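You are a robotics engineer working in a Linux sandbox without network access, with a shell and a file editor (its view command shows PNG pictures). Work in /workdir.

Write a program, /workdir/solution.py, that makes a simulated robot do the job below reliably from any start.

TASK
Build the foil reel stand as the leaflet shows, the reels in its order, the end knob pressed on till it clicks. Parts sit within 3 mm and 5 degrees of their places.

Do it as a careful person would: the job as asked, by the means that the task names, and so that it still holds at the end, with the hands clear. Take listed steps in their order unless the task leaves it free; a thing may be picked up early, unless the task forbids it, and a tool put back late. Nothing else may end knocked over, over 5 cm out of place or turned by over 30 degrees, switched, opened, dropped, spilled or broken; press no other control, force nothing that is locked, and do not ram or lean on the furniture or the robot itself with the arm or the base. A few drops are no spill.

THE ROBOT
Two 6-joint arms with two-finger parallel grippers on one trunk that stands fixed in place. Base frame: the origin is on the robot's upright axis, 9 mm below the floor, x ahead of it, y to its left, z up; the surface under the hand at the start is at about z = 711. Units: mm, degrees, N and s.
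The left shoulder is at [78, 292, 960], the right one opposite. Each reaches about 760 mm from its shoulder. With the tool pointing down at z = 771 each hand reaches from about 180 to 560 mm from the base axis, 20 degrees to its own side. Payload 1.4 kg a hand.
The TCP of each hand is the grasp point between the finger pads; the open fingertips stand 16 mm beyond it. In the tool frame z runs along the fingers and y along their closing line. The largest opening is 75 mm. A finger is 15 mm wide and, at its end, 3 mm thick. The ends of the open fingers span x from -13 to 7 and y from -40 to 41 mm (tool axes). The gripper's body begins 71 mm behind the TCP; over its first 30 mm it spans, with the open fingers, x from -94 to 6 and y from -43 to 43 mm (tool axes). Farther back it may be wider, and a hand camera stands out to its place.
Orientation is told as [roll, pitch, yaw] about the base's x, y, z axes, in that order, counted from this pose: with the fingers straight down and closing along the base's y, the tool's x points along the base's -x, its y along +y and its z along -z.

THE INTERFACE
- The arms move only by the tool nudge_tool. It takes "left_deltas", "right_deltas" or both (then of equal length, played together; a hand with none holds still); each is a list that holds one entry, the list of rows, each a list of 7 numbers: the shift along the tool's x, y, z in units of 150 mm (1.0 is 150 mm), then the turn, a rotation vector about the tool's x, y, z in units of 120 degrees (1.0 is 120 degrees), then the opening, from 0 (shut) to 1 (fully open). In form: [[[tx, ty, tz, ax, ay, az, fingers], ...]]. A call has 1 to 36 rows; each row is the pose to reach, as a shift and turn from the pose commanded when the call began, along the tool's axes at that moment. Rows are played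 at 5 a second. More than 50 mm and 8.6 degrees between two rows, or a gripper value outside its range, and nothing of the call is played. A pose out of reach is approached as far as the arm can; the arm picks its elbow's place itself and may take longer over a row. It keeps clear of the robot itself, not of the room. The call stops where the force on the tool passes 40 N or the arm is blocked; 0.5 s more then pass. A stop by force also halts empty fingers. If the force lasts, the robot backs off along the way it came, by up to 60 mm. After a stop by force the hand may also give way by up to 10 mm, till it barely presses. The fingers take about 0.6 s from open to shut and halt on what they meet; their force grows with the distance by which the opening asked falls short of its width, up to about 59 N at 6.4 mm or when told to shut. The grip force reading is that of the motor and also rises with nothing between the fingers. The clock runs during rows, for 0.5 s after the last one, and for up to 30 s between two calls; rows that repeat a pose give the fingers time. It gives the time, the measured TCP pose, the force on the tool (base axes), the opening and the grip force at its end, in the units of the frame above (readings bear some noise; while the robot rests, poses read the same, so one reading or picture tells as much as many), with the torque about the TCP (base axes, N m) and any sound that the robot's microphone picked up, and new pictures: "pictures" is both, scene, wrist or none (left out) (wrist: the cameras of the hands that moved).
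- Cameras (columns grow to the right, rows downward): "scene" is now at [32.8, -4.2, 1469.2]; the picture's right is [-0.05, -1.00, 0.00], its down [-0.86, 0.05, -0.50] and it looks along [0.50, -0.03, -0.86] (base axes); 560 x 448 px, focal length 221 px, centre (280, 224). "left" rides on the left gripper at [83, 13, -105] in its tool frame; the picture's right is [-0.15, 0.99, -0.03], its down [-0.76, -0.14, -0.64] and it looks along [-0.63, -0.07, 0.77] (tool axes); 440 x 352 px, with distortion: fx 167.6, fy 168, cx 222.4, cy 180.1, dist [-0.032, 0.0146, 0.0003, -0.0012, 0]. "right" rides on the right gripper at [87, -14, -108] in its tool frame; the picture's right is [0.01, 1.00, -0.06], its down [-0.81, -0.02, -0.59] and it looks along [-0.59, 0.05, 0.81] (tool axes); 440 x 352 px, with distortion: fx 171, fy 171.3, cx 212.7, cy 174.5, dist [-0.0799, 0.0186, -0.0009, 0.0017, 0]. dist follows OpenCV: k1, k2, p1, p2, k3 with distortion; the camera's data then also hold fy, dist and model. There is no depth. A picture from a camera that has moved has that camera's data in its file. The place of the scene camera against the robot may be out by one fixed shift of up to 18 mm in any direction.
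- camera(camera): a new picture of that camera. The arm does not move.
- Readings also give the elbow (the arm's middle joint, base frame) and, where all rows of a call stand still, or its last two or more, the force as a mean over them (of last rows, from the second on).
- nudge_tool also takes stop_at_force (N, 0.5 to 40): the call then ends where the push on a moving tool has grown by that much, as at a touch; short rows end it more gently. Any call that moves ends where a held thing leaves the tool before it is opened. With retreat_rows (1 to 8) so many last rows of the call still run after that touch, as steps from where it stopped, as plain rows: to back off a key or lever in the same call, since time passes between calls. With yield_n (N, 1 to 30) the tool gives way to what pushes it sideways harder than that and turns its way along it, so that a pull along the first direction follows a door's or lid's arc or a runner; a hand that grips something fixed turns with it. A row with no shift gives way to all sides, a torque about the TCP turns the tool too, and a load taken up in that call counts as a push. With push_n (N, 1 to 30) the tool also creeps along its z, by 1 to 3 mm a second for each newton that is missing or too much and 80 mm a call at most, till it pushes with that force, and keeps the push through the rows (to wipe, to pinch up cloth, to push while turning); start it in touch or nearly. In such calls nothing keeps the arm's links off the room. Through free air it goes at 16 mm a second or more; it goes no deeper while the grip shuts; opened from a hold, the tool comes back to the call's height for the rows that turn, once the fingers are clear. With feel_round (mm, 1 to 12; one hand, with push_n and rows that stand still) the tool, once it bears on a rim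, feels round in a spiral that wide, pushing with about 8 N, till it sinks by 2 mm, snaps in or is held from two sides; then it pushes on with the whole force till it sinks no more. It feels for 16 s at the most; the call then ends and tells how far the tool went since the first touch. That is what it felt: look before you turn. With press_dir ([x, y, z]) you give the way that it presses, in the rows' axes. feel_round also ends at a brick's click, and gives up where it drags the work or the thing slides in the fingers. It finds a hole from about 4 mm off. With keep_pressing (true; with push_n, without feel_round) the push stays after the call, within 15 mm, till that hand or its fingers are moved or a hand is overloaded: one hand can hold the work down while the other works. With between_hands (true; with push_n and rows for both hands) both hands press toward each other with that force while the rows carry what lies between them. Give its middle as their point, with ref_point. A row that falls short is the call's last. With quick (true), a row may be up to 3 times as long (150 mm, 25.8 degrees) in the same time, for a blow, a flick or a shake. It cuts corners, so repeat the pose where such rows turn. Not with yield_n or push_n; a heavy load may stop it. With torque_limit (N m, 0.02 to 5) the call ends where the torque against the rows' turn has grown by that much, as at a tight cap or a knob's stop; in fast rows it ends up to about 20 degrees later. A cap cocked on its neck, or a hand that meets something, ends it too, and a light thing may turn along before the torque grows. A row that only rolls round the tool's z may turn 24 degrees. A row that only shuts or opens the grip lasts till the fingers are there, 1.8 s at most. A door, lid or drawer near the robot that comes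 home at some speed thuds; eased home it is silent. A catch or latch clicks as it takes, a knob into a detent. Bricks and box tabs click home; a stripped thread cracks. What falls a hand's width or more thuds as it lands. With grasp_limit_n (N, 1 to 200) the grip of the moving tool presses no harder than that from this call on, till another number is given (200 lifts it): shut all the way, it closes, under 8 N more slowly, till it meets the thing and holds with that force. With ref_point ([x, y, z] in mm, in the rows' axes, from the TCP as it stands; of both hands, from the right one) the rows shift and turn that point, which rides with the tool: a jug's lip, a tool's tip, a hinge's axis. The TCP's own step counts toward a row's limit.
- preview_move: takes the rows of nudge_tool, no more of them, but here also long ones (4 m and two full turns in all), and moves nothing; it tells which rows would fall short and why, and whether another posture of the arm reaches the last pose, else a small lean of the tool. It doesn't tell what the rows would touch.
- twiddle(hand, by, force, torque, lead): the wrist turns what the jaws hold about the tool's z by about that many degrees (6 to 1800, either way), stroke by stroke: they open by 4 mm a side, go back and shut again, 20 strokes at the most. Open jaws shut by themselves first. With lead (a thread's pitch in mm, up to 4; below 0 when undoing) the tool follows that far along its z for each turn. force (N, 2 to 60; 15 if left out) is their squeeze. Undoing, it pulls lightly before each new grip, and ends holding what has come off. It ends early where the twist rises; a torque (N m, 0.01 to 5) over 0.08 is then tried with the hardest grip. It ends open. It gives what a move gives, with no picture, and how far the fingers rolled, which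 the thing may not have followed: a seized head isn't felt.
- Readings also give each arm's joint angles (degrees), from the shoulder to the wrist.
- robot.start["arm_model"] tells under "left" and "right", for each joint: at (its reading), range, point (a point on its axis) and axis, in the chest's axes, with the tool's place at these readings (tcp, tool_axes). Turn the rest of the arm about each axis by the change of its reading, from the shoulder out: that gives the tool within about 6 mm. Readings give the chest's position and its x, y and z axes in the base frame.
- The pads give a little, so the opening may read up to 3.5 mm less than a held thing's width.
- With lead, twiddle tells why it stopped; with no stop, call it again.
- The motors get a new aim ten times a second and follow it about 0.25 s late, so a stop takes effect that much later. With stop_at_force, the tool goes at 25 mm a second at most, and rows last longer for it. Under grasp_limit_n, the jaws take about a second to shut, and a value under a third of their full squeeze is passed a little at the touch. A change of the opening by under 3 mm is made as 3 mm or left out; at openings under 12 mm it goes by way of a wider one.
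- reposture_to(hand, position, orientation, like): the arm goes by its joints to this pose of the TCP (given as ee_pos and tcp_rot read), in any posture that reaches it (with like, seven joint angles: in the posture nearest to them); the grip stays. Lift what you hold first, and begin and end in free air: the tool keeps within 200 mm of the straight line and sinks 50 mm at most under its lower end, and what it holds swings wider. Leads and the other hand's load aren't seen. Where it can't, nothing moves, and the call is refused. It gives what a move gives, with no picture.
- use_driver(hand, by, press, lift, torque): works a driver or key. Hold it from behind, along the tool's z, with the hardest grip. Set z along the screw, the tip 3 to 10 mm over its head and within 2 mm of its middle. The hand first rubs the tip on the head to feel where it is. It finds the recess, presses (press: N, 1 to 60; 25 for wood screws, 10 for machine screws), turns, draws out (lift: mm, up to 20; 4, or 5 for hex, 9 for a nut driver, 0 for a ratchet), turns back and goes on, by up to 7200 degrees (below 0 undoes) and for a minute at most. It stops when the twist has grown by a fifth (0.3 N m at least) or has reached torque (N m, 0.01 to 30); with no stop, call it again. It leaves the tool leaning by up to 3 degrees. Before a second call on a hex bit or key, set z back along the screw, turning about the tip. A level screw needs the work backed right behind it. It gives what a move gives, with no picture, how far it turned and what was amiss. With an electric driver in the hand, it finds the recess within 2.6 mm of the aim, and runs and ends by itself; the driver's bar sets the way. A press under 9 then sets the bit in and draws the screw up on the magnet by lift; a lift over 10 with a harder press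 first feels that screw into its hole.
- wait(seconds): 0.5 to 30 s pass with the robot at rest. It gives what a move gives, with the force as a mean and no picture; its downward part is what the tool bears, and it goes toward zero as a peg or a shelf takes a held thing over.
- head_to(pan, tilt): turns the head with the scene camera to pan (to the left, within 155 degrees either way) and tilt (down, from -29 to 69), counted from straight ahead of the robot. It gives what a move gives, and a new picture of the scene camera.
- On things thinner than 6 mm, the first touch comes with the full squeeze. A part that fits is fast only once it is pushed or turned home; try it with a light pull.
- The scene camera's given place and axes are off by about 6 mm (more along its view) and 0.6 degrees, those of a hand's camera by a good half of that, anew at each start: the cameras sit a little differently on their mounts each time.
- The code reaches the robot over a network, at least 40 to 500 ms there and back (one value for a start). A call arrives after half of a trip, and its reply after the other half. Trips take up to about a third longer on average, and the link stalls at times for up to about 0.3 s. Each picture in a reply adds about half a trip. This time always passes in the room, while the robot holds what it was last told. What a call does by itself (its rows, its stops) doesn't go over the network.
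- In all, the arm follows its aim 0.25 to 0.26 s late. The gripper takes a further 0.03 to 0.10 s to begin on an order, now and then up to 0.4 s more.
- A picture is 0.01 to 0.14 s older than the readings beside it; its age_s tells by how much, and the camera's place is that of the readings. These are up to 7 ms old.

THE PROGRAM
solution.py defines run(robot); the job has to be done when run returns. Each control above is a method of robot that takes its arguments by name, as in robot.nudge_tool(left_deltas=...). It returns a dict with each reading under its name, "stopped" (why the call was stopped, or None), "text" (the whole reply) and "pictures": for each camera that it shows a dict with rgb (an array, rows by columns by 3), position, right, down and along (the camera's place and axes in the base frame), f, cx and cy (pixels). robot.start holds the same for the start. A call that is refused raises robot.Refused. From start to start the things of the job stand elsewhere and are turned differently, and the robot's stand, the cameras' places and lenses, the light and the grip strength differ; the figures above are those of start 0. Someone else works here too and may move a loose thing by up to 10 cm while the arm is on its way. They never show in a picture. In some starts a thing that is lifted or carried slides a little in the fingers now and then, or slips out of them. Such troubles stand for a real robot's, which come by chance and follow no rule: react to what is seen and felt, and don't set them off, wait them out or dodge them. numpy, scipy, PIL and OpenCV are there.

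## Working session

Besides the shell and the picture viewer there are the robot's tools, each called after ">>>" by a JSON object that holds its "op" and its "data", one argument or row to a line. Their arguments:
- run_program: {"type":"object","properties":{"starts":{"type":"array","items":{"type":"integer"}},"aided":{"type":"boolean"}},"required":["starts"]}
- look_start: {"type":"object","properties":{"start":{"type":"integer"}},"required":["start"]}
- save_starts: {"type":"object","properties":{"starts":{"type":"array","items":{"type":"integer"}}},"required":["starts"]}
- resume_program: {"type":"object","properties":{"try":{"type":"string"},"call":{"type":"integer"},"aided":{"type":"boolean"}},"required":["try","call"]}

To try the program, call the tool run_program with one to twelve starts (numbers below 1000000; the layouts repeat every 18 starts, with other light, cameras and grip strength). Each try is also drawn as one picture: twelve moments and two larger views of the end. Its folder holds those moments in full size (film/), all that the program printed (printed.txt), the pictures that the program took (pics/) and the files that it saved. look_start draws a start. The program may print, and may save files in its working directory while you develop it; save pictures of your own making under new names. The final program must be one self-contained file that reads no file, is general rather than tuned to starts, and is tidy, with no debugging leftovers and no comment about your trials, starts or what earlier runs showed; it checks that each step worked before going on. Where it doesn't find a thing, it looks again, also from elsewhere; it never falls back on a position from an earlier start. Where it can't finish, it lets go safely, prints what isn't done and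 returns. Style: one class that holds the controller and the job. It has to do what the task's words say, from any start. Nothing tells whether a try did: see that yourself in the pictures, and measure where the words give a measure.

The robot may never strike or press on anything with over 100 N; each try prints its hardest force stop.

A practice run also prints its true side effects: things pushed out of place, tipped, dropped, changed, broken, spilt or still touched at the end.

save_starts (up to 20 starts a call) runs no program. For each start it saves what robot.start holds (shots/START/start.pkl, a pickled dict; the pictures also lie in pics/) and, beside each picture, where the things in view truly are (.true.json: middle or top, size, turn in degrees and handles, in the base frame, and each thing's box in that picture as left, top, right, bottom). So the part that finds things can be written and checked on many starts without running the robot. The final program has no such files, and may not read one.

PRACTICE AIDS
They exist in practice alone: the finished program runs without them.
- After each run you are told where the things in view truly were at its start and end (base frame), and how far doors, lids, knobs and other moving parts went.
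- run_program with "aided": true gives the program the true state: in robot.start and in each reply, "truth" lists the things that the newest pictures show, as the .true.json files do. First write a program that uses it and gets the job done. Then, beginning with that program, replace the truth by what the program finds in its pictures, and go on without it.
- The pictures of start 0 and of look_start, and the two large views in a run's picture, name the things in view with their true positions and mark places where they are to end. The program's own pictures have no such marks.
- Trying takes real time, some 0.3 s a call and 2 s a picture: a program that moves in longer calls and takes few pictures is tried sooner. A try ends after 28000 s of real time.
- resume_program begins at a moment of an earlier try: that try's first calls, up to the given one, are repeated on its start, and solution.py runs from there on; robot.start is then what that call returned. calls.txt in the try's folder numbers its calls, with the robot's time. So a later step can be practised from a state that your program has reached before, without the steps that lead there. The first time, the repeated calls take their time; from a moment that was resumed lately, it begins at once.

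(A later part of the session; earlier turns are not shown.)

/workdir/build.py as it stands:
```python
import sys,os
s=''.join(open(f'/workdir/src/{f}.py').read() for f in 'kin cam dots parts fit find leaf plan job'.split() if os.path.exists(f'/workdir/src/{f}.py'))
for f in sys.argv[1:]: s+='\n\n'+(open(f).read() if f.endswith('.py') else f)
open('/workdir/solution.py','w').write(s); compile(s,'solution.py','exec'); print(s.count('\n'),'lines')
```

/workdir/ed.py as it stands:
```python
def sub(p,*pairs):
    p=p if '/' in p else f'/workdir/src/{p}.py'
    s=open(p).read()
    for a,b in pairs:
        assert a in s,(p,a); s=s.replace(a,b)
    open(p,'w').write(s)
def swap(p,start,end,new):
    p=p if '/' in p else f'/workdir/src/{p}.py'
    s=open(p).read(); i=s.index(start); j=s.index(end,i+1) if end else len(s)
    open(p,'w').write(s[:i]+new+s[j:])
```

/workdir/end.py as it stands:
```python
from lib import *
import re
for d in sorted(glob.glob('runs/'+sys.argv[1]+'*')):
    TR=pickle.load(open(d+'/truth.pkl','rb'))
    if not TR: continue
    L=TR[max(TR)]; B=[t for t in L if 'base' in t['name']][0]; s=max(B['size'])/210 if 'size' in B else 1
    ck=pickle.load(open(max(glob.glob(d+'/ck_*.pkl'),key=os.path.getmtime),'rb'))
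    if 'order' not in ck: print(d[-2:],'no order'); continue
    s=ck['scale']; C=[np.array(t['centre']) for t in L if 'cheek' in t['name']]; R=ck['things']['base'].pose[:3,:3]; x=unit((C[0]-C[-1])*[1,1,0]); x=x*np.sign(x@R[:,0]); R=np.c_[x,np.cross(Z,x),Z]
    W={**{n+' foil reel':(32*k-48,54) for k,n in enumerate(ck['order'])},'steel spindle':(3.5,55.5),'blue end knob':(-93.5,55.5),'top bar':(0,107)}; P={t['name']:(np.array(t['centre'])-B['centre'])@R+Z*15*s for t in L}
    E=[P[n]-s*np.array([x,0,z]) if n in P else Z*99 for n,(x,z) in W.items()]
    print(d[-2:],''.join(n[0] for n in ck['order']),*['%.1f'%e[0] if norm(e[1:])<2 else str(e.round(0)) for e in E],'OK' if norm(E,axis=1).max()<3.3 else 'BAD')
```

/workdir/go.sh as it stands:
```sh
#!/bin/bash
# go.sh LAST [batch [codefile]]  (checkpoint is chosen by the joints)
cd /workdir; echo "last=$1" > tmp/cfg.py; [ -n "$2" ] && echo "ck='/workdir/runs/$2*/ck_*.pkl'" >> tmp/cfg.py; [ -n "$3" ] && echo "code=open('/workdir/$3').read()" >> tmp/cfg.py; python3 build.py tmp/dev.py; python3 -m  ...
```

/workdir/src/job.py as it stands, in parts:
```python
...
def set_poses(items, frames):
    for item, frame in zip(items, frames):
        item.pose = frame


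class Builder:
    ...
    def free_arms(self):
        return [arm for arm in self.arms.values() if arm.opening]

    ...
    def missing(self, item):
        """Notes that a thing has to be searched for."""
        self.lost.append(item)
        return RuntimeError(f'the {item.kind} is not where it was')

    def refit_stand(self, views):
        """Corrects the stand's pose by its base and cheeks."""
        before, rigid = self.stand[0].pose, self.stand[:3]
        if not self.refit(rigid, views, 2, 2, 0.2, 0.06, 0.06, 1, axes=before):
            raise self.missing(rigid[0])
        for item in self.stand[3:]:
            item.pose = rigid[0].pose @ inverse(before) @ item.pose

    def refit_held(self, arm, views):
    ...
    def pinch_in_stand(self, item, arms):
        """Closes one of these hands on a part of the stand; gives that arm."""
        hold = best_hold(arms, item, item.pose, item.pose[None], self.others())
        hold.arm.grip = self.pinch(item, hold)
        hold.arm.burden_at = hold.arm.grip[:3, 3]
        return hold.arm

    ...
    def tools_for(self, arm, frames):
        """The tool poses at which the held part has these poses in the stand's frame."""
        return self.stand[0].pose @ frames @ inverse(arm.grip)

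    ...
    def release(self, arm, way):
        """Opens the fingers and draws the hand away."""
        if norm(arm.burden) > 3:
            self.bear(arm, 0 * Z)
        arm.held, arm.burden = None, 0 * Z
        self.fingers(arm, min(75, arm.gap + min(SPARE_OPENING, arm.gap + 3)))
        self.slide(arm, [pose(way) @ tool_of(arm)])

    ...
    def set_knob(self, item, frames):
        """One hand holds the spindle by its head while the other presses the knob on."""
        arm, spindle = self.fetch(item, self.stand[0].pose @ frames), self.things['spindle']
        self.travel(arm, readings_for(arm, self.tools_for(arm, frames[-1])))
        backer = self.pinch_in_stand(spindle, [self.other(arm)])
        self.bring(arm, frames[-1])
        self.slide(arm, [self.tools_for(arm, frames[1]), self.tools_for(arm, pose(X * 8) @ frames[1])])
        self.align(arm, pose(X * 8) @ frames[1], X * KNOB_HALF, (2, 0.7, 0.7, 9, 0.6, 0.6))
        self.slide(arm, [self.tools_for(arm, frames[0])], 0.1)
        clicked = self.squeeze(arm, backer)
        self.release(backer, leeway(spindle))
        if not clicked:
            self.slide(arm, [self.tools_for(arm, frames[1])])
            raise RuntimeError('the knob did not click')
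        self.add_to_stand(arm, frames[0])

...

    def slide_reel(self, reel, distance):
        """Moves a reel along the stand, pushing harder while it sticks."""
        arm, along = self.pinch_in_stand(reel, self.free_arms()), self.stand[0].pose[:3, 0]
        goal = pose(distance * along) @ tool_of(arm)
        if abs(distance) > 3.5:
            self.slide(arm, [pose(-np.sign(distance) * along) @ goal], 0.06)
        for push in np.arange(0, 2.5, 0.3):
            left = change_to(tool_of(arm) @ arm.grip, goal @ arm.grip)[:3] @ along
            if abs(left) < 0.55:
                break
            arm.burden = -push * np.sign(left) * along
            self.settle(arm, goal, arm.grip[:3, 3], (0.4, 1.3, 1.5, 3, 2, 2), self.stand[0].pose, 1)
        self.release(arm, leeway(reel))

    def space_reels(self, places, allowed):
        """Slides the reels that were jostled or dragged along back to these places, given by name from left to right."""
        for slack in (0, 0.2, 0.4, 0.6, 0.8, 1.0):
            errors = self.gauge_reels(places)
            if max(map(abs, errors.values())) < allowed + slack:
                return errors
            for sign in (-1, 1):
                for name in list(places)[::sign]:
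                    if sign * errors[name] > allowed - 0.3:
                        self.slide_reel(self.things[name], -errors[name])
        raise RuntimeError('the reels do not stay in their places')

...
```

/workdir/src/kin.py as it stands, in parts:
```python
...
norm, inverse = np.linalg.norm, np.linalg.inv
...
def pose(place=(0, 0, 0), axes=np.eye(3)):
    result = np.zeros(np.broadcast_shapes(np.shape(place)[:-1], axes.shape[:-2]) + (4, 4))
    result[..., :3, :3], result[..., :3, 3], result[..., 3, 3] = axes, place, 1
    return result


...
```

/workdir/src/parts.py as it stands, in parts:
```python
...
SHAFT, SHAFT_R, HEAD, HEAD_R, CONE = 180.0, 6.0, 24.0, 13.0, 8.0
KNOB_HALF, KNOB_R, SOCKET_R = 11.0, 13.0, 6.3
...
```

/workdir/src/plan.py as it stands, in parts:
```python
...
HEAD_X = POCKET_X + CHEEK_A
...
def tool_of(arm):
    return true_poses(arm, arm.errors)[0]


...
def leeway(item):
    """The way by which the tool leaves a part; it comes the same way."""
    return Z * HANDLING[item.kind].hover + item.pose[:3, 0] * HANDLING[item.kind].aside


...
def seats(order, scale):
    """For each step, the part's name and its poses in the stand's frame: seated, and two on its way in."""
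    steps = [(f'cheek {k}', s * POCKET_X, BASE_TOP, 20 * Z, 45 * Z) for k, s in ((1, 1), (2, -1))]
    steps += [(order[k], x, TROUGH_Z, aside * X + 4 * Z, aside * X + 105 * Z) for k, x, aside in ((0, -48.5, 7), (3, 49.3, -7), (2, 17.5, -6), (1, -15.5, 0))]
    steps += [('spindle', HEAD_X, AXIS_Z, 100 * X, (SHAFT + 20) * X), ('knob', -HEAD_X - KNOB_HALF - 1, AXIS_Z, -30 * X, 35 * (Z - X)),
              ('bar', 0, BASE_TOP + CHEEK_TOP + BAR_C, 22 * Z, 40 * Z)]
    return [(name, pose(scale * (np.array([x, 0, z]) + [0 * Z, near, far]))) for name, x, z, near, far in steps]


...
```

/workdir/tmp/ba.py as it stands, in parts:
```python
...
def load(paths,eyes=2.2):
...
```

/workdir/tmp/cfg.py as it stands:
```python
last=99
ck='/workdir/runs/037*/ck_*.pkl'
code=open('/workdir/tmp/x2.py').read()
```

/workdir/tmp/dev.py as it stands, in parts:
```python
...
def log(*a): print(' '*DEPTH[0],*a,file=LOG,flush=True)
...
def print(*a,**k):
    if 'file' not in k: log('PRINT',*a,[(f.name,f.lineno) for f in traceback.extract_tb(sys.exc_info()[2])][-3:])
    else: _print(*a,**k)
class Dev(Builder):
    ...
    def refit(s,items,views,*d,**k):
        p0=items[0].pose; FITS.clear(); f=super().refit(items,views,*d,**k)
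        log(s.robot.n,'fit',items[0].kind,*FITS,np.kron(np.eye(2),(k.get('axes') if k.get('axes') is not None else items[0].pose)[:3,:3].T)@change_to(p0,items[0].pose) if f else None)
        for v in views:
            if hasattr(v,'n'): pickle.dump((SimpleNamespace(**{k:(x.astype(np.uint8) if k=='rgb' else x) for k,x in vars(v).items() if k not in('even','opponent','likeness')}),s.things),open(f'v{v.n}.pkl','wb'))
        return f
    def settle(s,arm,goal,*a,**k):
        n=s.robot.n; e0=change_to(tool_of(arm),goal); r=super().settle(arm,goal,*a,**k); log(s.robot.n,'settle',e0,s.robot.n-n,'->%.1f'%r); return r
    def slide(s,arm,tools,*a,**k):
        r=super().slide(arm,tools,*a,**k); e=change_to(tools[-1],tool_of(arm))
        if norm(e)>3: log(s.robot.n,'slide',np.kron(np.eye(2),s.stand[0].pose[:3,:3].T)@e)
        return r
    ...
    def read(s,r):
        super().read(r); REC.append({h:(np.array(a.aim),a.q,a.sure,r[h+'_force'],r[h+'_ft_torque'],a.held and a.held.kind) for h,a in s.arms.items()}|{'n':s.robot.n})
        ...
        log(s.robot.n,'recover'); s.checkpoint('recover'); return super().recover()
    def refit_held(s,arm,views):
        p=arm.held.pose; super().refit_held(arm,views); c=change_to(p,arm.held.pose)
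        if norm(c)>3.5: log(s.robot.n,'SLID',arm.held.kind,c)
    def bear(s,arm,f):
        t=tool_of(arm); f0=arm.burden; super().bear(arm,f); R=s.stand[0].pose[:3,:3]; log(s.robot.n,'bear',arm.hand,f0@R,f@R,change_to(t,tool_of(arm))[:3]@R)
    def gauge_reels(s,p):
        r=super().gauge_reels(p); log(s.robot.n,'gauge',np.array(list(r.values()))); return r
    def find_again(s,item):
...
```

```bash
cd /workdir && ./lg 64 1000 | grep -E "EXP|EXC|PRINT|runs" | sort -s -k2,2 | cut -c1-150
```

```text
runs/039_start64
 /workdir/runs/037_start64/ck_306.pkl
 EXP A 3 1.9 err -1.2 r [1.9 0.4 0 ] 1.9 6 []
 EXP A 2 8.0 err 0.4 l [7.9 0.3 1.2] 7.9 3 [6.]
 EXP A 3 1.6 err 0.3 r [1.6 0.2 0.2] 1.7 4 []
 EXP A 2 2.2 err -1.5 l [2.2 0.2 0.6] 2.2 4 []
 EXP A 0 2.4 err 0.2 l [2.2 -0.3 1.1] 2.1 6 []
 EXP A 0 5.1 err 0.0 l [5.3 -0.1 2.5] 5.3 4 [3.1]
 EXP B 3 3.3 err 0.5 r [3.3 1.7 -0.3] 3.3 3 [2 3.3 1.2]
 EXP B 2 -8.5 err 0.6 r [-7 -1.2 1.6] -13.9 10 [0.1 0.2 -0.7 -4.1 -5.4 -5.4 -5.4 -6.9 -7 4.6]
 EXP B 3 2.3 err -0.4 r [1.9 0.6 -0.1] 5.7 9 [0 0.5 0.5 0.7 0.8 1.4 1.7 1.9 2.6]
 EXP B 2 4.2 err 3.0 l [4.4 -0.8 0.1] 5.6 4 [0.4 1.7 4.4 1.9]
 EXP B 1 -1.5 err 0.6 l [-1.9 0.4 0 ] -1.5 4 [-0.3 -0.8 -1.9 1.2]
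 EXP B 0 -3.7 err 1.8 l [-4.6 0.4 -0.1] -6.3 6 [-0.7 -1.1 -2.4 -3 -4.6 2.2]
 EXP C 3 3.3 err 0.6 r [3.9 -0.8 0.6] 6.1 6 [-0.6 -0.4 -0.3 3.9 2 ]
 EXP C 3 -1.6 err -4.0 r [-4.9 -0.5 2.1] -5.4 10 [0.5 0.7 0.8 0.8 -0.2 -0.7 -1.2 -4.9 2.5]
 EXP C 3 2.9 err 0.4 r [2.7 -0.6 0.9] 6.8 6 [-0.6 -0.1 -0.3 0.4 2.7 2.3]
 EXP C 1 3.8 err 1.1 l [4.3 -0.9 0.3] 5.9 7 [0.5 0.3 1.2 4.3 1.9]
 EXP C 0 -1.6 err -0.7 l [-2.5 -0.1 0.7] -2.9 8 [0.1 0.1 0 0.1 -2.5 1.6]
 EXP C 0 1.6 err -0.2 l [1.7 0.2 0.8] 1.5 4 [1 1.7 0.6]
```

```bash
cd /workdir && cat > tmp/gt2.py <<'E'
from lib import *
import re
A=[]
for d in sorted(glob.glob('runs/'+sys.argv[1]+'*')):
    TR=pickle.load(open(d+'/truth.pkl','rb')); log=open(d+'/log.txt').read()
    G=re.findall(r'(\d+) gauge \[(.*)\]',log)
    if not G: continue
    ck=pickle.load(open(max(glob.glob(d+'/ck_*.pkl'),key=os.path.getmtime),'rb')); out=[]
    for n,g in G:
        n=int(n); g=np.array(g.split(),float); v,T=pickle.load(open(f'{d}/v{n}.pkl','rb')); B=T['base'].pose
        L={t['name']:t for t in TR[n]}; s=L['reel stand base']['size'][0]/210; ks=[0,1,2,3] if len(g)>=4 else [0,2,3]
        t=np.array([(np.array(L[ck['order'][k]+' foil reel']['centre'])-L['reel stand base']['centre'])@B[:3,0]-s*(32*k-48) for k in ks])
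        e=np.full(4,np.nan); e[ks]=g[:4]-t; out.append(e)
        if len(sys.argv)>2: print(n,g,t)
    print(d[-2:],np.nanmean(out,0),'max %.1f'%np.nanmax(np.abs(out))); A+=out
print(np.nanmean(A,0),np.nanstd(A,0))
E
./py tmp/gt2.py 037; ./py tmp/gt2.py 037_start67 v | head -7; d=runs/037_start67; sed -n '/CK 153/,$p' $d/log.txt | sed 's/  */ /g; s/-0\. /0 /g; s/\. / /g; s/\[ /[/' | cut -c1-110 | head -24
```

```text
54 [-0.42 -0.49 -0.    0.02] max 1.5
55 [-0.81 -0.74 -0.16 -0.47] max 2.1
56 [ 0.25 -0.05  0.07  0.06] max 1.3
58 [0.33 0.13 0.38 0.31] max 1.4
59 [ 0.15 -0.22 -0.41 -0.04] max 1.8
62 [ 0.78   nan 25.01 -1.67] max 39.1
63 [-0.14  0.1  -0.09  0.33] max 2.3
64 [ 0.48 -0.21  0.06 -0.05] max 2.0
65 [0.99 0.03 0.36 0.21] max 2.1
66 [-0.22 -0.4  -0.15  0.53] max 1.8
67 [-0.36 -0.46 -0.63 -0.33] max 2.0
68 [-0.32 -0.28 -0.04 -0.01] max 2.3
[ 0.03 -0.23  2.22 -0.13] [0.68 0.46 8.67 1.07]
155 [-2.2 -0.7  0.9] [-1.72  0.27  2.26]
173 [-2.7 -0.7  1.2] [-2.52 -0.53  1.45]
191 [-2.7 -1.5  0.9] [-2.51  0.47  2.45]
212 [-2.9 -1.   1.2] [-2.5   0.47  2.45]
231 [-2.7 -1.   1.4] [-2.65  0.5   2.47]
250 [-2.7 -0.7  1.7] [-2.63  0.34  2.49]
274 [-2.9 -3.9  1.2  2.2] [-2.6  -3.58  0.36  2.51]
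 == CK 153 silver t 337.5
 155 fit base 0.97/236 [0.3 -0.1 0 0 0 0.1]
 155 gauge [-2.2 -0.7 0.9]
 157 fit base 0.92/259 [-1.3 0.8 -0.3 0 0 -0.2]
 159 settle [1.3 1.3 -0.5 0.2 0.1 0.3] 1 ->0.9
 160 fingers left 0 54.1 12.3 [-0.1 0.1 0 ]
 161 settle [-0.4 -2.2 0 0 0 0 ] 1 ->5.0
 162 settle [-0.2 -2 0.3 0.2 -0.1 -0.2] 1 ->3.6
 163 settle [0.1 -1.5 0.4 0.2 -0.1 -0.2] 1 ->2.8
 164 settle [0.1 -1.2 0.3 0.3 -0.1 -0.1] 1 ->3.1
 165 settle [0.1 -1.3 0.4 0.2 -0.1 -0.1] 1 ->2.6
 166 settle [0.2 -1.1 0.3 0.3 -0.1 -0.1] 1 ->19.9
 167 settle [2.3 7.4 0.4 1.3 -0.2 1 ] 1 ->11.1
 168 settle [-1.2 -4.3 0.4 -0.1 -0.3 0.2] 1 ->41.1
 169 settle [3 15.6 0.4 2.6 0 1.9] 1 ->16.0
 170 fingers left 69.1 69.4 0.0 [0.3 4.6 0.6]
 173 fit base 0.97/203 [-1.5 -0.1 0.3 0 0 -0.1]
 173 gauge [-2.7 -0.7 1.2]
 175 fit base 0.92/259 [-0.5 0.4 -0.1 0 0 -0.1]
 177 settle [1.4 2.3 0 0.3 -0.1 0.2] 1 ->1.0
 178 fingers left 0 54.1 14.4 [0.1 0.2 0 ]
 179 settle [-0.5 -2.6 0 0 0 0 ] 1 ->5.7
 180 settle [-0.3 -2.3 0.3 0.2 -0.1 -0.1] 1 ->5.3
 181 settle [-0.3 -2.1 0.3 0.3 -0.1 -0.1] 1 ->5.3/workdir/tmp/gt2.py:15: RuntimeWarning: Mean of empty slice
  print(d[-2:],np.nanmean(out,0),'max %.1f'%np.nanmax(np.abs(out))); A+=out
```

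```bash
cd /workdir && sed -n 1,150p src/plan.py
```

```text
# Planning. Hands, arms and what they carry count as balls: x, y, z and radius.
# For each kind of part: the grip's force, its weight (N), how high above it and how far along it the hand comes and goes,
# and how far it is drawn straight out of its seat.
HANDLING = {'base': (200, 2.8, 55, 0, 25), 'cheek': (200, 0.5, 68, 0, 35), 'spindle': (200, 1.2, 45, 12, 30), 'knob': (200, 0.1, 45, -12, 25),
            'bar': (200, 0.5, 45, 0, 35), **dict.fromkeys(REELS, (15, 0.6, 70, 0, 30))}
HANDLING = {kind: SimpleNamespace(**dict(zip(('force', 'weight', 'hover', 'aside', 'lift'), row))) for kind, row in HANDLING.items()}
SPARE_OPENING = 15.0
BRACE_WAY = np.array([-20, -15, 50])
HANDS = {'spindle': ['right'], 'knob': ['left']}
AXIS_Z = BASE_TOP + HOLE_Z - HOLE_R + SHAFT_R
TROUGH_Z = RAIL_TOP + np.sqrt(REEL_R ** 2 - RAIL_IN ** 2)
REEL_PITCH = 32.0
HEAD_X = POCKET_X + CHEEK_A


def hand_balls(gap):
    balls = [(-44, 0, z, 33) for z in (-115, -140, -165)] + [(88, 0, -112, 28), (45, 0, -125, 20), (10, 0, -130, 20)]
    balls += list(product((-82, -63, -44, -25, -6), (-31, -10, 10, 31), [-83], [13])) + list(product(range(-84, 8, 15), range(-30, 31, 15), [-71], [8]))
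    for z in (14.5, 9, 3, -4, -12, -21, -31, -42, -58):
        near, far, radius = (np.interp(-z, (-16, 13, 40, 55), column) for column in ((7, 8, 10, 12), (-8, -26, -49, -92), (1.6, 3.2, 7.5, 11.5)))
        along = np.linspace(far + radius, near - radius, int((near - far) / max(4, 1.6 * radius)))
        balls += list(product(along, (-gap / 2 - radius, gap / 2 + radius), [z], [radius]))
    return np.array(balls, float)


def part_balls(item, spacing=9):
    """Small balls that cover a part's outline, in its own frame."""
    points = np.vstack([edge_points(thing(item.kind, pose(), item.scale), eye, spacing)[0] for eye in (1000 * Y, 1000 * Z)])
    points = points[np.unique(np.round(2 * points / spacing), axis=0, return_index=True)[1]]
    return np.c_[points, np.zeros(len(points))]


def carry_balls(frames, balls):
    centres = carry(frames, balls[..., :3])
    return np.concatenate([centres, np.broadcast_to(balls[..., 3:], centres.shape[:-1] + (1,))], -1)


def arm_balls(arm, q):
    """The balls of an arm, its hand and what that holds, at a stack of joint readings."""
    points, _, tools = chain(arm.hand, q + bend(arm, q, arm.errors))
    shares = np.linspace(0, 1, 6)[:, None]
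    links = np.concatenate([points[:, k, None] * (1 - shares) + points[:, k + 1, None] * shares for k in (1, 2, 3)], 1)[:, 2:]
    foot = mount(arm.hand, arm.errors)
    balls = [np.dstack([carry(foot, links), np.full(links.shape[:2], 42)]), carry_balls(foot @ tools, hand_balls(max(arm.gap, arm.opening)))]
    if arm.held:
        balls.append(carry_balls(foot @ tools @ arm.grip, part_balls(arm.held)))
    return np.concatenate(balls, 1)


def clearance(balls, items, table=True):
    """For each set of balls, its distance to the table and these things, up to 40 mm."""
    flat = balls.reshape(-1, 4)
    least = np.minimum(flat[:, 2] - flat[:, 3], 40) if table else np.full(len(flat), 40.0)
    for item in items:
        local = carry(inverse(placed(item)), flat[:, :3])
        corners = np.vstack([body.corners for body in item.shape])
        near = np.nonzero(np.maximum(corners.min(0) - local, local - corners.max(0)).max(1) * item.scale - flat[:, 3] < least)[0]
        for body in item.shape:
            if not body.painted:
                apart = (local[near] @ body.planes[:, :3].T + body.planes[:, 3]).max(1) * item.scale - flat[near, 3]
                least[near] = np.minimum(least[near], apart)
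    return least.reshape(balls.shape[:-1]).min(-1)


def balls_apart(balls, others):
    """For each set of balls, its distance to one other set."""
    distance, nearest = cKDTree(others[:, :3]).query(balls[..., :3], k=4)
    return (distance - others[nearest, 3] - balls[..., 3:]).min((-1, -2))


def tool_of(arm):
    return true_poses(arm, arm.errors)[0]


def hand_of(arm):
    return SimpleNamespace(kind='hand', pose=tool_of(arm), scale=1.0, shape=hand_shape(arm.gap))


def limbs_of(arm):
    points = carry(mount(arm.hand, arm.errors), chain(arm.hand, arm.q + bend(arm, arm.q, arm.errors))[0])
    tool = tool_of(arm)
    links = [(points[k], points[k + 1], 48) for k in (1, 2, 3)] + [(carry(tool, (0, 0, -125)), carry(tool, (80, 0, -115)), 26)]
    shape = [rod('hand', start - radius * unit(end - start), end + radius * unit(end - start), radius) for start, end, radius in links]
    return SimpleNamespace(kind='hand', pose=pose(), scale=1.0, shape=shape)


def readings_for(arm, tools):
    """The joint readings at which the tool truly has these poses over the table."""
    true = joints_for(arm.hand, inverse(mount(arm.hand, arm.errors)) @ tools)
    return true - bend(arm, true - bend(arm, true, arm.errors), arm.errors)


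def strain(arm, tools):
    """A cost that grows as the joints near their limits."""
    q = joints_for(arm.hand, inverse(mount(arm.hand, arm.errors)) @ tools) - arm.errors[:6]
    margin = np.minimum(q - LOW, HIGH - q) - 5
    return np.where(margin.min(-1) > 0, 2 * np.exp(-np.abs(margin) / 10).sum(-1) + stretch(q) / 25, np.inf)


def crowding(room, least=-0.5):
    """A cost that grows as the clearance shrinks."""
    return np.where(room > least, 2 * np.exp(-np.abs(room - least) / 2.5), np.inf)


def raised(frames, height):
    return pose(Z * height) @ frames


def leeway(item):
    """The way by which the tool leaves a part; it comes the same way."""
    return Z * HANDLING[item.kind].hover + item.pose[:3, 0] * HANDLING[item.kind].aside


def likenesses(kind):
    """The turns that leave a part looking the same, with a cost for each."""
    rolls = (0, -12, 12, -24, 24, -36, 36) if kind in (*REELS, 'knob', 'spindle') else [0]
    pairs = np.array(list(product(rolls, [0] if kind in ('base', 'knob', 'spindle') else [0, 180])))
    return turned(X, pairs[:, 0]) @ turned(Z, pairs[:, 1]), (pairs[:, 0] / 30) ** 2


def grasps(item):
    """The ways to hold a part: the tool's poses in its frame, the widths that are gripped, and their costs."""
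    rows = [((x, 0, 10), 0, pitch, 2 * REEL_R, (pitch / 40 + 0.2) ** 2) for x, pitch in zip((5, 3.5, 2.5, 1.5, 0.5, 0.5, 3), range(20, -41, -10))]
    if item.kind == 'base':
        wall = BASE_A - POCKET_X - POCKET_A
        rows = [((x, 0, BASE_TOP + 18.5), yaw, pitch, 2 * RAIL_OUT, abs(pitch + 15) / 100 + abs(x) / 20)
                for x, yaw, pitch in product((0, -20, 20), (0, 180), (15, 0, -15, -30))]
        rows += [((s * (BASE_A - wall / 2), 0, BASE_TOP + 3), yaw, pitch, wall, 1.5) for s, yaw, pitch in product((-1, 1), (-90, 90), (-10, -25, -40))]
    if item.kind == 'bar':
        rows = [((x, 0, z), 0, pitch, 2 * BAR_B, abs(pitch + 15) / 100 + abs(x) / 30 + (z - 11.5) / 8)
                for x, z, pitch in product((0, -25, 25, -50, 50), (11.5, 15.5), (25, 10, 0, -15, -30, -42, -52))]
    if item.kind == 'cheek':
        rows = [((0, 0, 60), 90, pitch, 2 * CHEEK_A, abs(pitch + 15) / 100) for pitch in (25, 10, -5, -15, -25, -35, -48)]
        rows += [((0, -11, 65), 90, pitch, 2 * CHEEK_A, (30 - pitch) / 100) for pitch in (-28, -35, -42, -50)]
    if item.kind == 'spindle':
        rows = [((18.5, 0, 5), 180, pitch, 2 * HEAD_R, (pitch + 70) / 50) for pitch in (-38, -45)]
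        rows += [((16.5, 0, 5), 0, pitch, 2 * HEAD_R, (32 - pitch) / 50) for pitch in (12, 22, 32)]
    if item.kind == 'knob':
        rows = [((-7, 0, 12.6), 0, pitch, 2 * KNOB_R, (pitch + 45) / 50) for pitch in (-30, -38, -45)]
    return SimpleNamespace(tools=np.array([pose(np.multiply(at, item.scale), tool_axes(0, pitch, yaw)) for at, yaw, pitch, _, _ in rows]),
                           widths=np.array([row[3] * item.scale for row in rows]), costs=np.array([row[4] for row in rows]))


def pinched(grip, planned):
    """A part's pose in the tool's frame once the pads have squared it as in the planned grip."""
    return moved(pose(), change_to(pose(), grip @ inverse(planned)) * [1, 0, 1, 0, 1, 0]) @ planned
```

```bash
cd /workdir && ./th 037
```

```text
54: (1.1) 173 163 151 139 128 118 108 97 86 77 68 59 50 41 31 24 20 19 18 1 -2 -2 | B-2,1 B0,-0 
55: (0.7) 164 153 141 130 118 108 98 86 77 68 57 47 36 25 20 14 6 2 2 -2 -2 | B-2,1 B1,-0 
56: (0.9) 169 159 147 136 124 115 106 98 88 80 73 66 58 51 42 36 26 23 8 1 1 -1 -1 -3 | B-1,1 B1,-0 
58: (1.2) 175 173 | B-1,2 (1.2) 172 162 151 140 129 119 108 99 89 80 70 60 51 43 34 26 21 20 6 -0 -1 -0 -1 -3 | B-2,0 B1,-1 
59: (1.1) 164 154 143 131 119 108 96 86 79 70 62 53 45 37 29 23 19 19 2 2 -2 -2 | B-1,1 B0,-1 
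62: 
63: (1.0) 171 159 148 135 123 113 103 92 83 74 65 56 48 40 34 26 21 20 19 2 2 2 1 1 | B-2,1 B0,-0 
64: (0.7) 160 151 139 128 118 109 98 87 78 68 58 48 40 32 25 18 11 3 3 3 2 2 2 | B-2,1 B1,-0 
65: (1.0) 175 165 155 154 154 153 152 152 | B-1,1 (5.9) 156 155 154 153 153 153 | B-0,-0 (2.5) 153 141 130 119 111 102 92 86 78 72 66 62 57 48 37 27 24 23 5 4 -2 -2 -2 | B-1,0 B1,-0 
66: (1.2) 176 173 | B-0,1 (1.0) 171 160 148 137 126 116 107 98 90 81 73 66 58 51 42 36 30 26 21 15 11 4 3 -1 -2 -2 -2 | B-2,0 B0,-1 
67: (0.8) 168 157 147 135 126 116 107 99 89 80 71 62 54 45 36 28 23 20 6 1 1 -3 | B-2,0 B-0,-0 
68: (1.1) 170 158 145 133 121 109 99 88 77 67 58 50 41 32 23 14 5 4 4 3 3 2 | B291,0 B1,-0 B-0,0 (0.9) 170 161 149 139 126 117 106 95 84 74 64 55 45 37 27 19 8 -1 -0 -2 -2 | B-2,-0 B1,-1 
```

```bash
cd /workdir && for d in runs/037_*; do echo "${d: -2}: $(grep -E 'fit base 0\.[0-6]' $d/log.txt | awk '{printf "%s:%s,%s ",$1,$4,$5}')"; done; ./py vw.py 037_start68 2 0 291 2>&1 | tail -3; cat vw.py; cat src/fit.py
```

```text
54: 
55: 
56: 
58: 231:0.66/415,0.66/415 
59: 
62: 
63: 
64: 
65: 
66: 
67: 
68: 291:0.53/274,0.39/211 333:0.60/273,0.69/247 
from lib import *
# vw.py RUN scale crop n[:name] ...
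d=sorted(glob.glob('runs/*'+sys.argv[1].strip('-')+'*'))[-1]; sc=float(sys.argv[2]); crop=int(sys.argv[3]); ims=[]
for a in sys.argv[4:]:
    n,_,name=a.partition(':'); raw=n.endswith('r'); v,T=pickle.load(open(f'{d}/v{n.strip("r")}.pkl','rb'))
    I=[t for k,t in T.items() if name and k.startswith(name.replace('_',' '))][:1]; I+=[t for t in T.values() if not any(t is i for i in I)]
    im=cv2.resize(v.rgb,None,fx=sc,fy=sc,interpolation=cv2.INTER_CUBIC) if raw else draw(v,I,sc,rot=False)
    if crop:
        c=((project(v,I[0].pose[:3,3]) if name else v.centre)*sc).astype(int); c=np.clip(c,crop//2,np.array(im.shape[1::-1])-crop//2); im=im[c[1]-crop//2:c[1]+crop//2,c[0]-crop//2:c[0]+crop//2]
    im=np.ascontiguousarray(im); cv2.putText(im,n,(3,14),0,.5,(255,0,0),1); ims.append(im)
save('a',tile(ims,min(len(ims),max(1,1500//ims[0].shape[1]))))

# Fitting models to pictures by their edges. Brightness counts less than hue, as the cloth is spotted in grey.
OPPONENT = np.array([[0.2, 0.2, 0.2], [0.8, -0.8, 0], [0.45, 0.45, -0.9]], np.float32)
PALETTE = np.array(list(COLOURS.values()), float)
STEP = 0.5


def balance(view):
    """Evens out a picture's light and colour cast by the cloth between its spots."""
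    white = np.percentile(view.rgb, 85, axis=(0, 1)) + 1
    if len(view.spots) > 5:
        between = on_level(view.pose, view.spots)[:, None] + circle(np.zeros(3), Z, 12.5, 9)
        colours = np.median(sample(view.rgb, project(view, between)), 1) + 1
        unclipped = colours[colours.max(1) <= max(245, np.percentile(colours.max(1), 20))]
        nearness = 1 / (1 + (norm(pixel_grid(view, 8)[:, :, None] - pixels_of(view, view.spots), axis=3) / 30) ** 2) ** 2
        light = cv2.resize(nearness @ colours.mean(1) / nearness.sum(2), view.rgb.shape[1::-1])
        white = np.median(unclipped / unclipped.mean(1, keepdims=True), 0) * light[..., None]
    view.even = view.rgb * (185 / white).astype(np.float32)
    view.opponent, view.likeness = blur(view.even @ OPPONENT.T, 0.6), {}


def edge_probes(view, items, others, reach):
    """Visible edge points of some things, and how much each offset across the edge looks like it."""
    eye = view.pose[:3, 3]
    found = [edge_points(item, eye, max(2.0, 2.2 * norm(item.pose[:3, 3] - eye) / view.focal[0])) for item in items]
    points, tangents = (np.vstack(column) for column in zip(*found))
    pixels = project(view, points)
    along = project(view, points + 0.1 * tangents) - pixels
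    size = norm(along, axis=1) * 10 * norm(points - eye, axis=1) / view.focal[0]
    keep = in_picture(view, pixels, 3) & (size > 0.1) & (points[:, 2] > -1)
    if keep.sum() < 4:
        return None
    points, pixels, along, size = points[keep], pixels[keep], unit(along[keep]), size[keep]
    normals = along[:, ::-1] * [1, -1]
    beside = pixels + np.array([-0.35, 0.35, -1.8, 1.8, -4, 4])[:, None, None] * normals
    distance, material, _ = (a.reshape(6, -1) for a in cast(items + others, eye, unit(rays(view, beside)) @ view.pose[:3, :3].T))
    colours = (PALETTE @ OPPONENT.T)[material]
    jump = colours[1] - colours[0]
    keep = distance[:2].min(0) > norm(points - eye, axis=1) * 0.97
    keep &= (material[0] == material[2]) & (material[1] == material[3]) & (material[0] != material[1])
    keep &= (material != MATERIALS.index('hand'))[:4].all(0) | (material[:2] == MATERIALS.index('hand')).any(0)
    if keep.sum() < 4:
        return None
    points, pixels, along, normals, jump, size, material = (a[keep] for a in (points, pixels, along, normals, jump, size, material.T))
    offsets = np.arange(-reach - 1, reach + 1.01, STEP)
    line = pixels[:, None] + offsets[:, None] * normals[:, None]
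    profile = sum(sample(view.opponent, line + shift * along[:, None]) for shift in (-0.9, 0, 0.9)) / 3
    slope = profile[:, 2:] - profile[:, :-2]
    # Where hue differs, light and shade may turn the step in brightness either way.
    hued = norm(jump[:, 1:], axis=1) > 25
    vague = ~hued & (norm(jump, axis=1) < 35)
    signed = np.einsum('nkc,nc->nk', slope, unit(jump * np.where(hued[:, None], [0.3, 1, 1], 1)))
    response = np.where(vague[:, None], norm(slope, axis=2), np.maximum(signed, 0))
    strength = response / (response + np.maximum(0.07 * norm(jump, axis=1, keepdims=True), 4))
    peak = np.zeros(response.shape, bool)
    peak[:, 1:-1] = (response[:, 1:-1] > response[:, :-2]) & (response[:, 1:-1] >= response[:, 2:]) & (strength[:, 1:-1] > 0.3)
    before, after = np.roll(response, 1, 1), np.roll(response, -1, 1)
    at = offsets[1:-1] + STEP * np.clip((after - before) / (2 * np.maximum(2 * response - before - after, 1e-6)), -1, 1)
    by_point = np.stack([((project(view, points + 0.1 * axis) - pixels) * normals).sum(1) * 10 for axis in (X, Y, Z)], 1)
    return dict(points=points, by_point=by_point, strength=strength, merit=strength * peak, at=at, pixels=pixels, normals=normals,
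                weight=np.minimum(size, 1) * np.where(vague, 0.3, 1))


def best_guess(slope, probes, spread):
    """The change of pose, drawn from this spread, that puts the most edges where the pictures have them."""
    draws = np.random.default_rng(0).standard_normal((400, len(spread)))
    strength, middle, mean = probes['strength'], probes['strength'].shape[1] // 2, np.zeros(len(spread))
    tie = inverse(spread) / 2
    for width in (3.0, 2.0, 1.0, 0.6):
        smooth = np.pad(cv2.GaussianBlur(strength ** 2, (15, 1), width), ((0, 0), (1, 1)))
        tries = np.vstack([mean, mean + draws @ np.linalg.cholesky(spread).T])
        column = np.clip(np.rint(slope @ tries.T / STEP).astype(int) + middle + 1, 0, smooth.shape[1] - 1)
        best = tries[np.argsort((tries @ tie * tries).sum(1) - probes['weight'] @ np.take_along_axis(smooth, column, 1))[:16]]
        mean, spread = best[0], np.cov(best.T) + 0.05 * spread
    return mean


def fit_things(views, items, others, spread, scale_spread=1e-3):
    """Moves some things, as one body, onto their edges in the views.

    spread is the covariance of the first thing's shift and turn. Gives the share of the edge points
    that are borne out, their number, and the covariance that is left.
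    """
    prior = np.diag(np.r_[np.full(6, 1e-6), scale_spread ** 2])
    prior[:6, :6] += spread
    total, result = np.zeros(7), SimpleNamespace(share=0.0, count=0, spread=spread, change=np.zeros(6))
    for reach, width in ((14, 1.0), (6, 0.15), (3, 0), (3, 0)):
        found = [p for p in (edge_probes(view, items, others + view.hands, reach) for view in views) if p]
        if not found:
            break
        probes = {key: np.concatenate([p[key] for p in found]) for key in found[0]}
        origin, by_point, rows = items[0].pose[:3, 3].copy(), probes['by_point'], np.arange(len(probes['at']))
        slope = np.c_[by_point, np.radians(np.cross(probes['points'] - origin, by_point)),
                      ((probes['points'] - origin * [1, 1, 0]) * by_point).sum(1) / 100]
        change = best_guess(slope, probes, prior * width) if width else np.zeros(7)
        for gate in (1.5, 1.0, 0.7, 0.5):
            apart = probes['at'] - (slope @ change)[:, None]
            merit = probes['merit'] ** 2 / (1 + (apart / gate / 1.5) ** 2) ** 2
            pick = merit.argmax(1)
            weight = probes['weight'] * merit[rows, pick] / 0.45 ** 2
            firmness = slope.T @ (slope * weight[:, None]) + inverse(prior)
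            change = np.linalg.solve(firmness, slope.T @ (weight * probes['at'][rows, pick]) - np.linalg.solve(prior, total))
        total += change
        motion = moved(pose(origin), change[:6]) @ pose(-origin)
        for item in items:
            item.pose = motion @ moved(item.pose, np.r_[(item.pose[:3, 3] - origin * [1, 1, 0]) * change[6] / 100, 0, 0, 0])
            item.scale *= 1 + change[6] / 100
        borne = (np.abs(apart[rows, pick]) < 0.9) & (probes['merit'][rows, pick] > 0.4)
        result = SimpleNamespace(share=np.average(borne, weights=probes['weight']), count=probes['weight'].sum(),
                                 spread=inverse(firmness)[:6, :6], change=total[:6], probes=probes, apart=apart[rows, pick], borne=borne)
    return result


def spread_of(*deviations, axes=None):
    """A pose's covariance from six deviations along these axes."""
    basis = np.kron(np.eye(2), np.eye(3) if axes is None else axes[:3, :3])
    return basis @ np.diag(np.square(deviations)) @ basis.T
```

```bash
cd /workdir && ./py vw.py 037_start68 1.6 0 291 333
```

```text
(no output)
```

View /workdir/tmp/a.png

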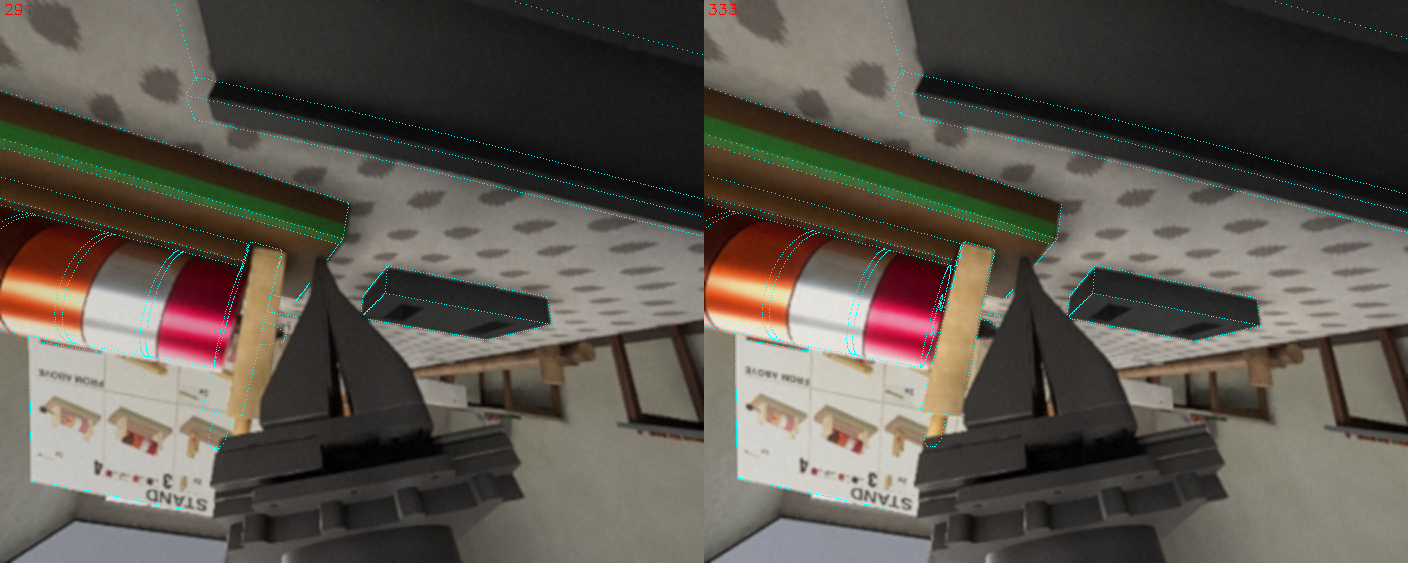

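```bash
cd /workdir && python3 - <<'E'
from ed import *
swap('job',"    def refit_stand(self, views):","    def refit_held(",'''    def refit_stand(self, views):
        """Corrects the stand's pose by its base and cheeks, or by the base alone if they lean."""
        before = np.array([item.pose for item in self.stand])
        if not any(self.refit(self.stand[:count], views, 2, 2, 0.2, 0.06, 0.06, 1, axes=before[0]) for count in (3, 1)):
            raise self.missing(self.stand[0])
        set_poses(self.stand, self.stand[0].pose @ inverse(before[0]) @ before)

''')
swap('job',"    def slide_reel(self, reel, distance):","    def space_reels(",'''    def slide_reel(self, reel, distance):
        """Moves a reel along the stand, lifted just clear of what it rests on."""
        arm, along = self.pinch_in_stand(reel, self.free_arms()), self.stand[0].pose[:3, 0]
        goal = pose(distance * along + 1.9 * Z) @ tool_of(arm)
        if abs(distance) > 3.5:
            self.slide(arm, [pose(-np.sign(distance) * along) @ goal], 0.06)
        self.settle(arm, goal, arm.grip[:3, 3], (0.4, 0.9, 0.7, 3, 2, 2), self.stand[0].pose)
        self.release(arm, leeway(reel))

''')
sub('job',('''        if not clicked:
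            self.slide(arm, [self.tools_for(arm, frames[1])])
            raise RuntimeError('the knob did not click')
''','''        self.bear(arm, 3 * self.stand[0].pose[:3, 0])
        if not clicked:
            arm.burden = 0 * Z
            self.slide(arm, [self.tools_for(arm, frames[1])])
            raise RuntimeError('the knob did not click')
'''),('while the other presses the knob on."""','while the other presses the knob on; a light pull then draws the head home."""'))
sub('plan',("-HEAD_X - KNOB_HALF - 1,","HEAD_X - SHAFT + 3,"))
sub('tmp/dev.py',("r=super().gauge_reels(p); log(","r=super().gauge_reels(p); log("))
E
cat ed.py; sed -i "s/'steel spindle':(3.5,55.5),'blue end knob':(-93.5,55.5)/'steel spindle':(4.5,55.5),'blue end knob':(-95.6,55.5)/; s/norm(e\[1:\])<2 /norm(e[1:])<2.6 /; s/<3.3 else/<3.0 else/" end.py; ./go.sh 99; grep -n "def set_knob" -A20 src/job.py
```

```text
def sub(p,*pairs):
    p=p if '/' in p else f'/workdir/src/{p}.py'
    s=open(p).read()
    for a,b in pairs:
        assert a in s,(p,a); s=s.replace(a,b)
    open(p,'w').write(s)
def swap(p,start,end,new):
    p=p if '/' in p else f'/workdir/src/{p}.py'
    s=open(p).read(); i=s.index(start); j=s.index(end,i+1) if end else len(s)
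    open(p,'w').write(s[:i]+new+s[j:])
1988 lines
594:    def set_knob(self, item, frames):
595-        """One hand holds the spindle by its head while the other presses the knob on; a light pull then draws the head home."""
596-        arm, spindle = self.fetch(item, self.stand[0].pose @ frames), self.things['spindle']
597-        self.travel(arm, readings_for(arm, self.tools_for(arm, frames[-1])))
598-        backer = self.pinch_in_stand(spindle, [self.other(arm)])
599-        self.bring(arm, frames[-1])
600-        self.slide(arm, [self.tools_for(arm, frames[1]), self.tools_for(arm, pose(X * 8) @ frames[1])])
601-        self.align(arm, pose(X * 8) @ frames[1], X * KNOB_HALF, (2, 0.7, 0.7, 9, 0.6, 0.6))
602-        self.slide(arm, [self.tools_for(arm, frames[0])], 0.1)
603-        clicked = self.squeeze(arm, backer)
604-        self.release(backer, leeway(spindle))
605-        self.bear(arm, 3 * self.stand[0].pose[:3, 0])
606-        if not clicked:
607-            arm.burden = 0 * Z
608-            self.slide(arm, [self.tools_for(arm, frames[1])])
609-            raise RuntimeError('the knob did not click')
610-        self.add_to_stand(arm, frames[0])
611-
612-    def gauge_reels(self, places):
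613-        """How far each of some reels, given by name, lies from its place along the stand, as seen from above."""
614-        base = self.stand[0]
```

```bash
cd /workdir && python3 - <<'E'
from ed import *
sub('job',('''        self.bear(arm, 3 * self.stand[0].pose[:3, 0])
        if not clicked:
            arm.burden = 0 * Z
            self.slide(arm, [self.tools_for(arm, frames[1])])
            raise RuntimeError('the knob did not click')
''','''        if not clicked:
            self.slide(arm, [self.tools_for(arm, frames[1])])
            raise RuntimeError('the knob did not click')
        self.bear(arm, 3.2 * self.stand[0].pose[:3, 0])
'''),("pose(X * 8) @ frames[1]","pose(X * 10) @ frames[1]"))
E
./go.sh 99
```

```text
1987 lines
```

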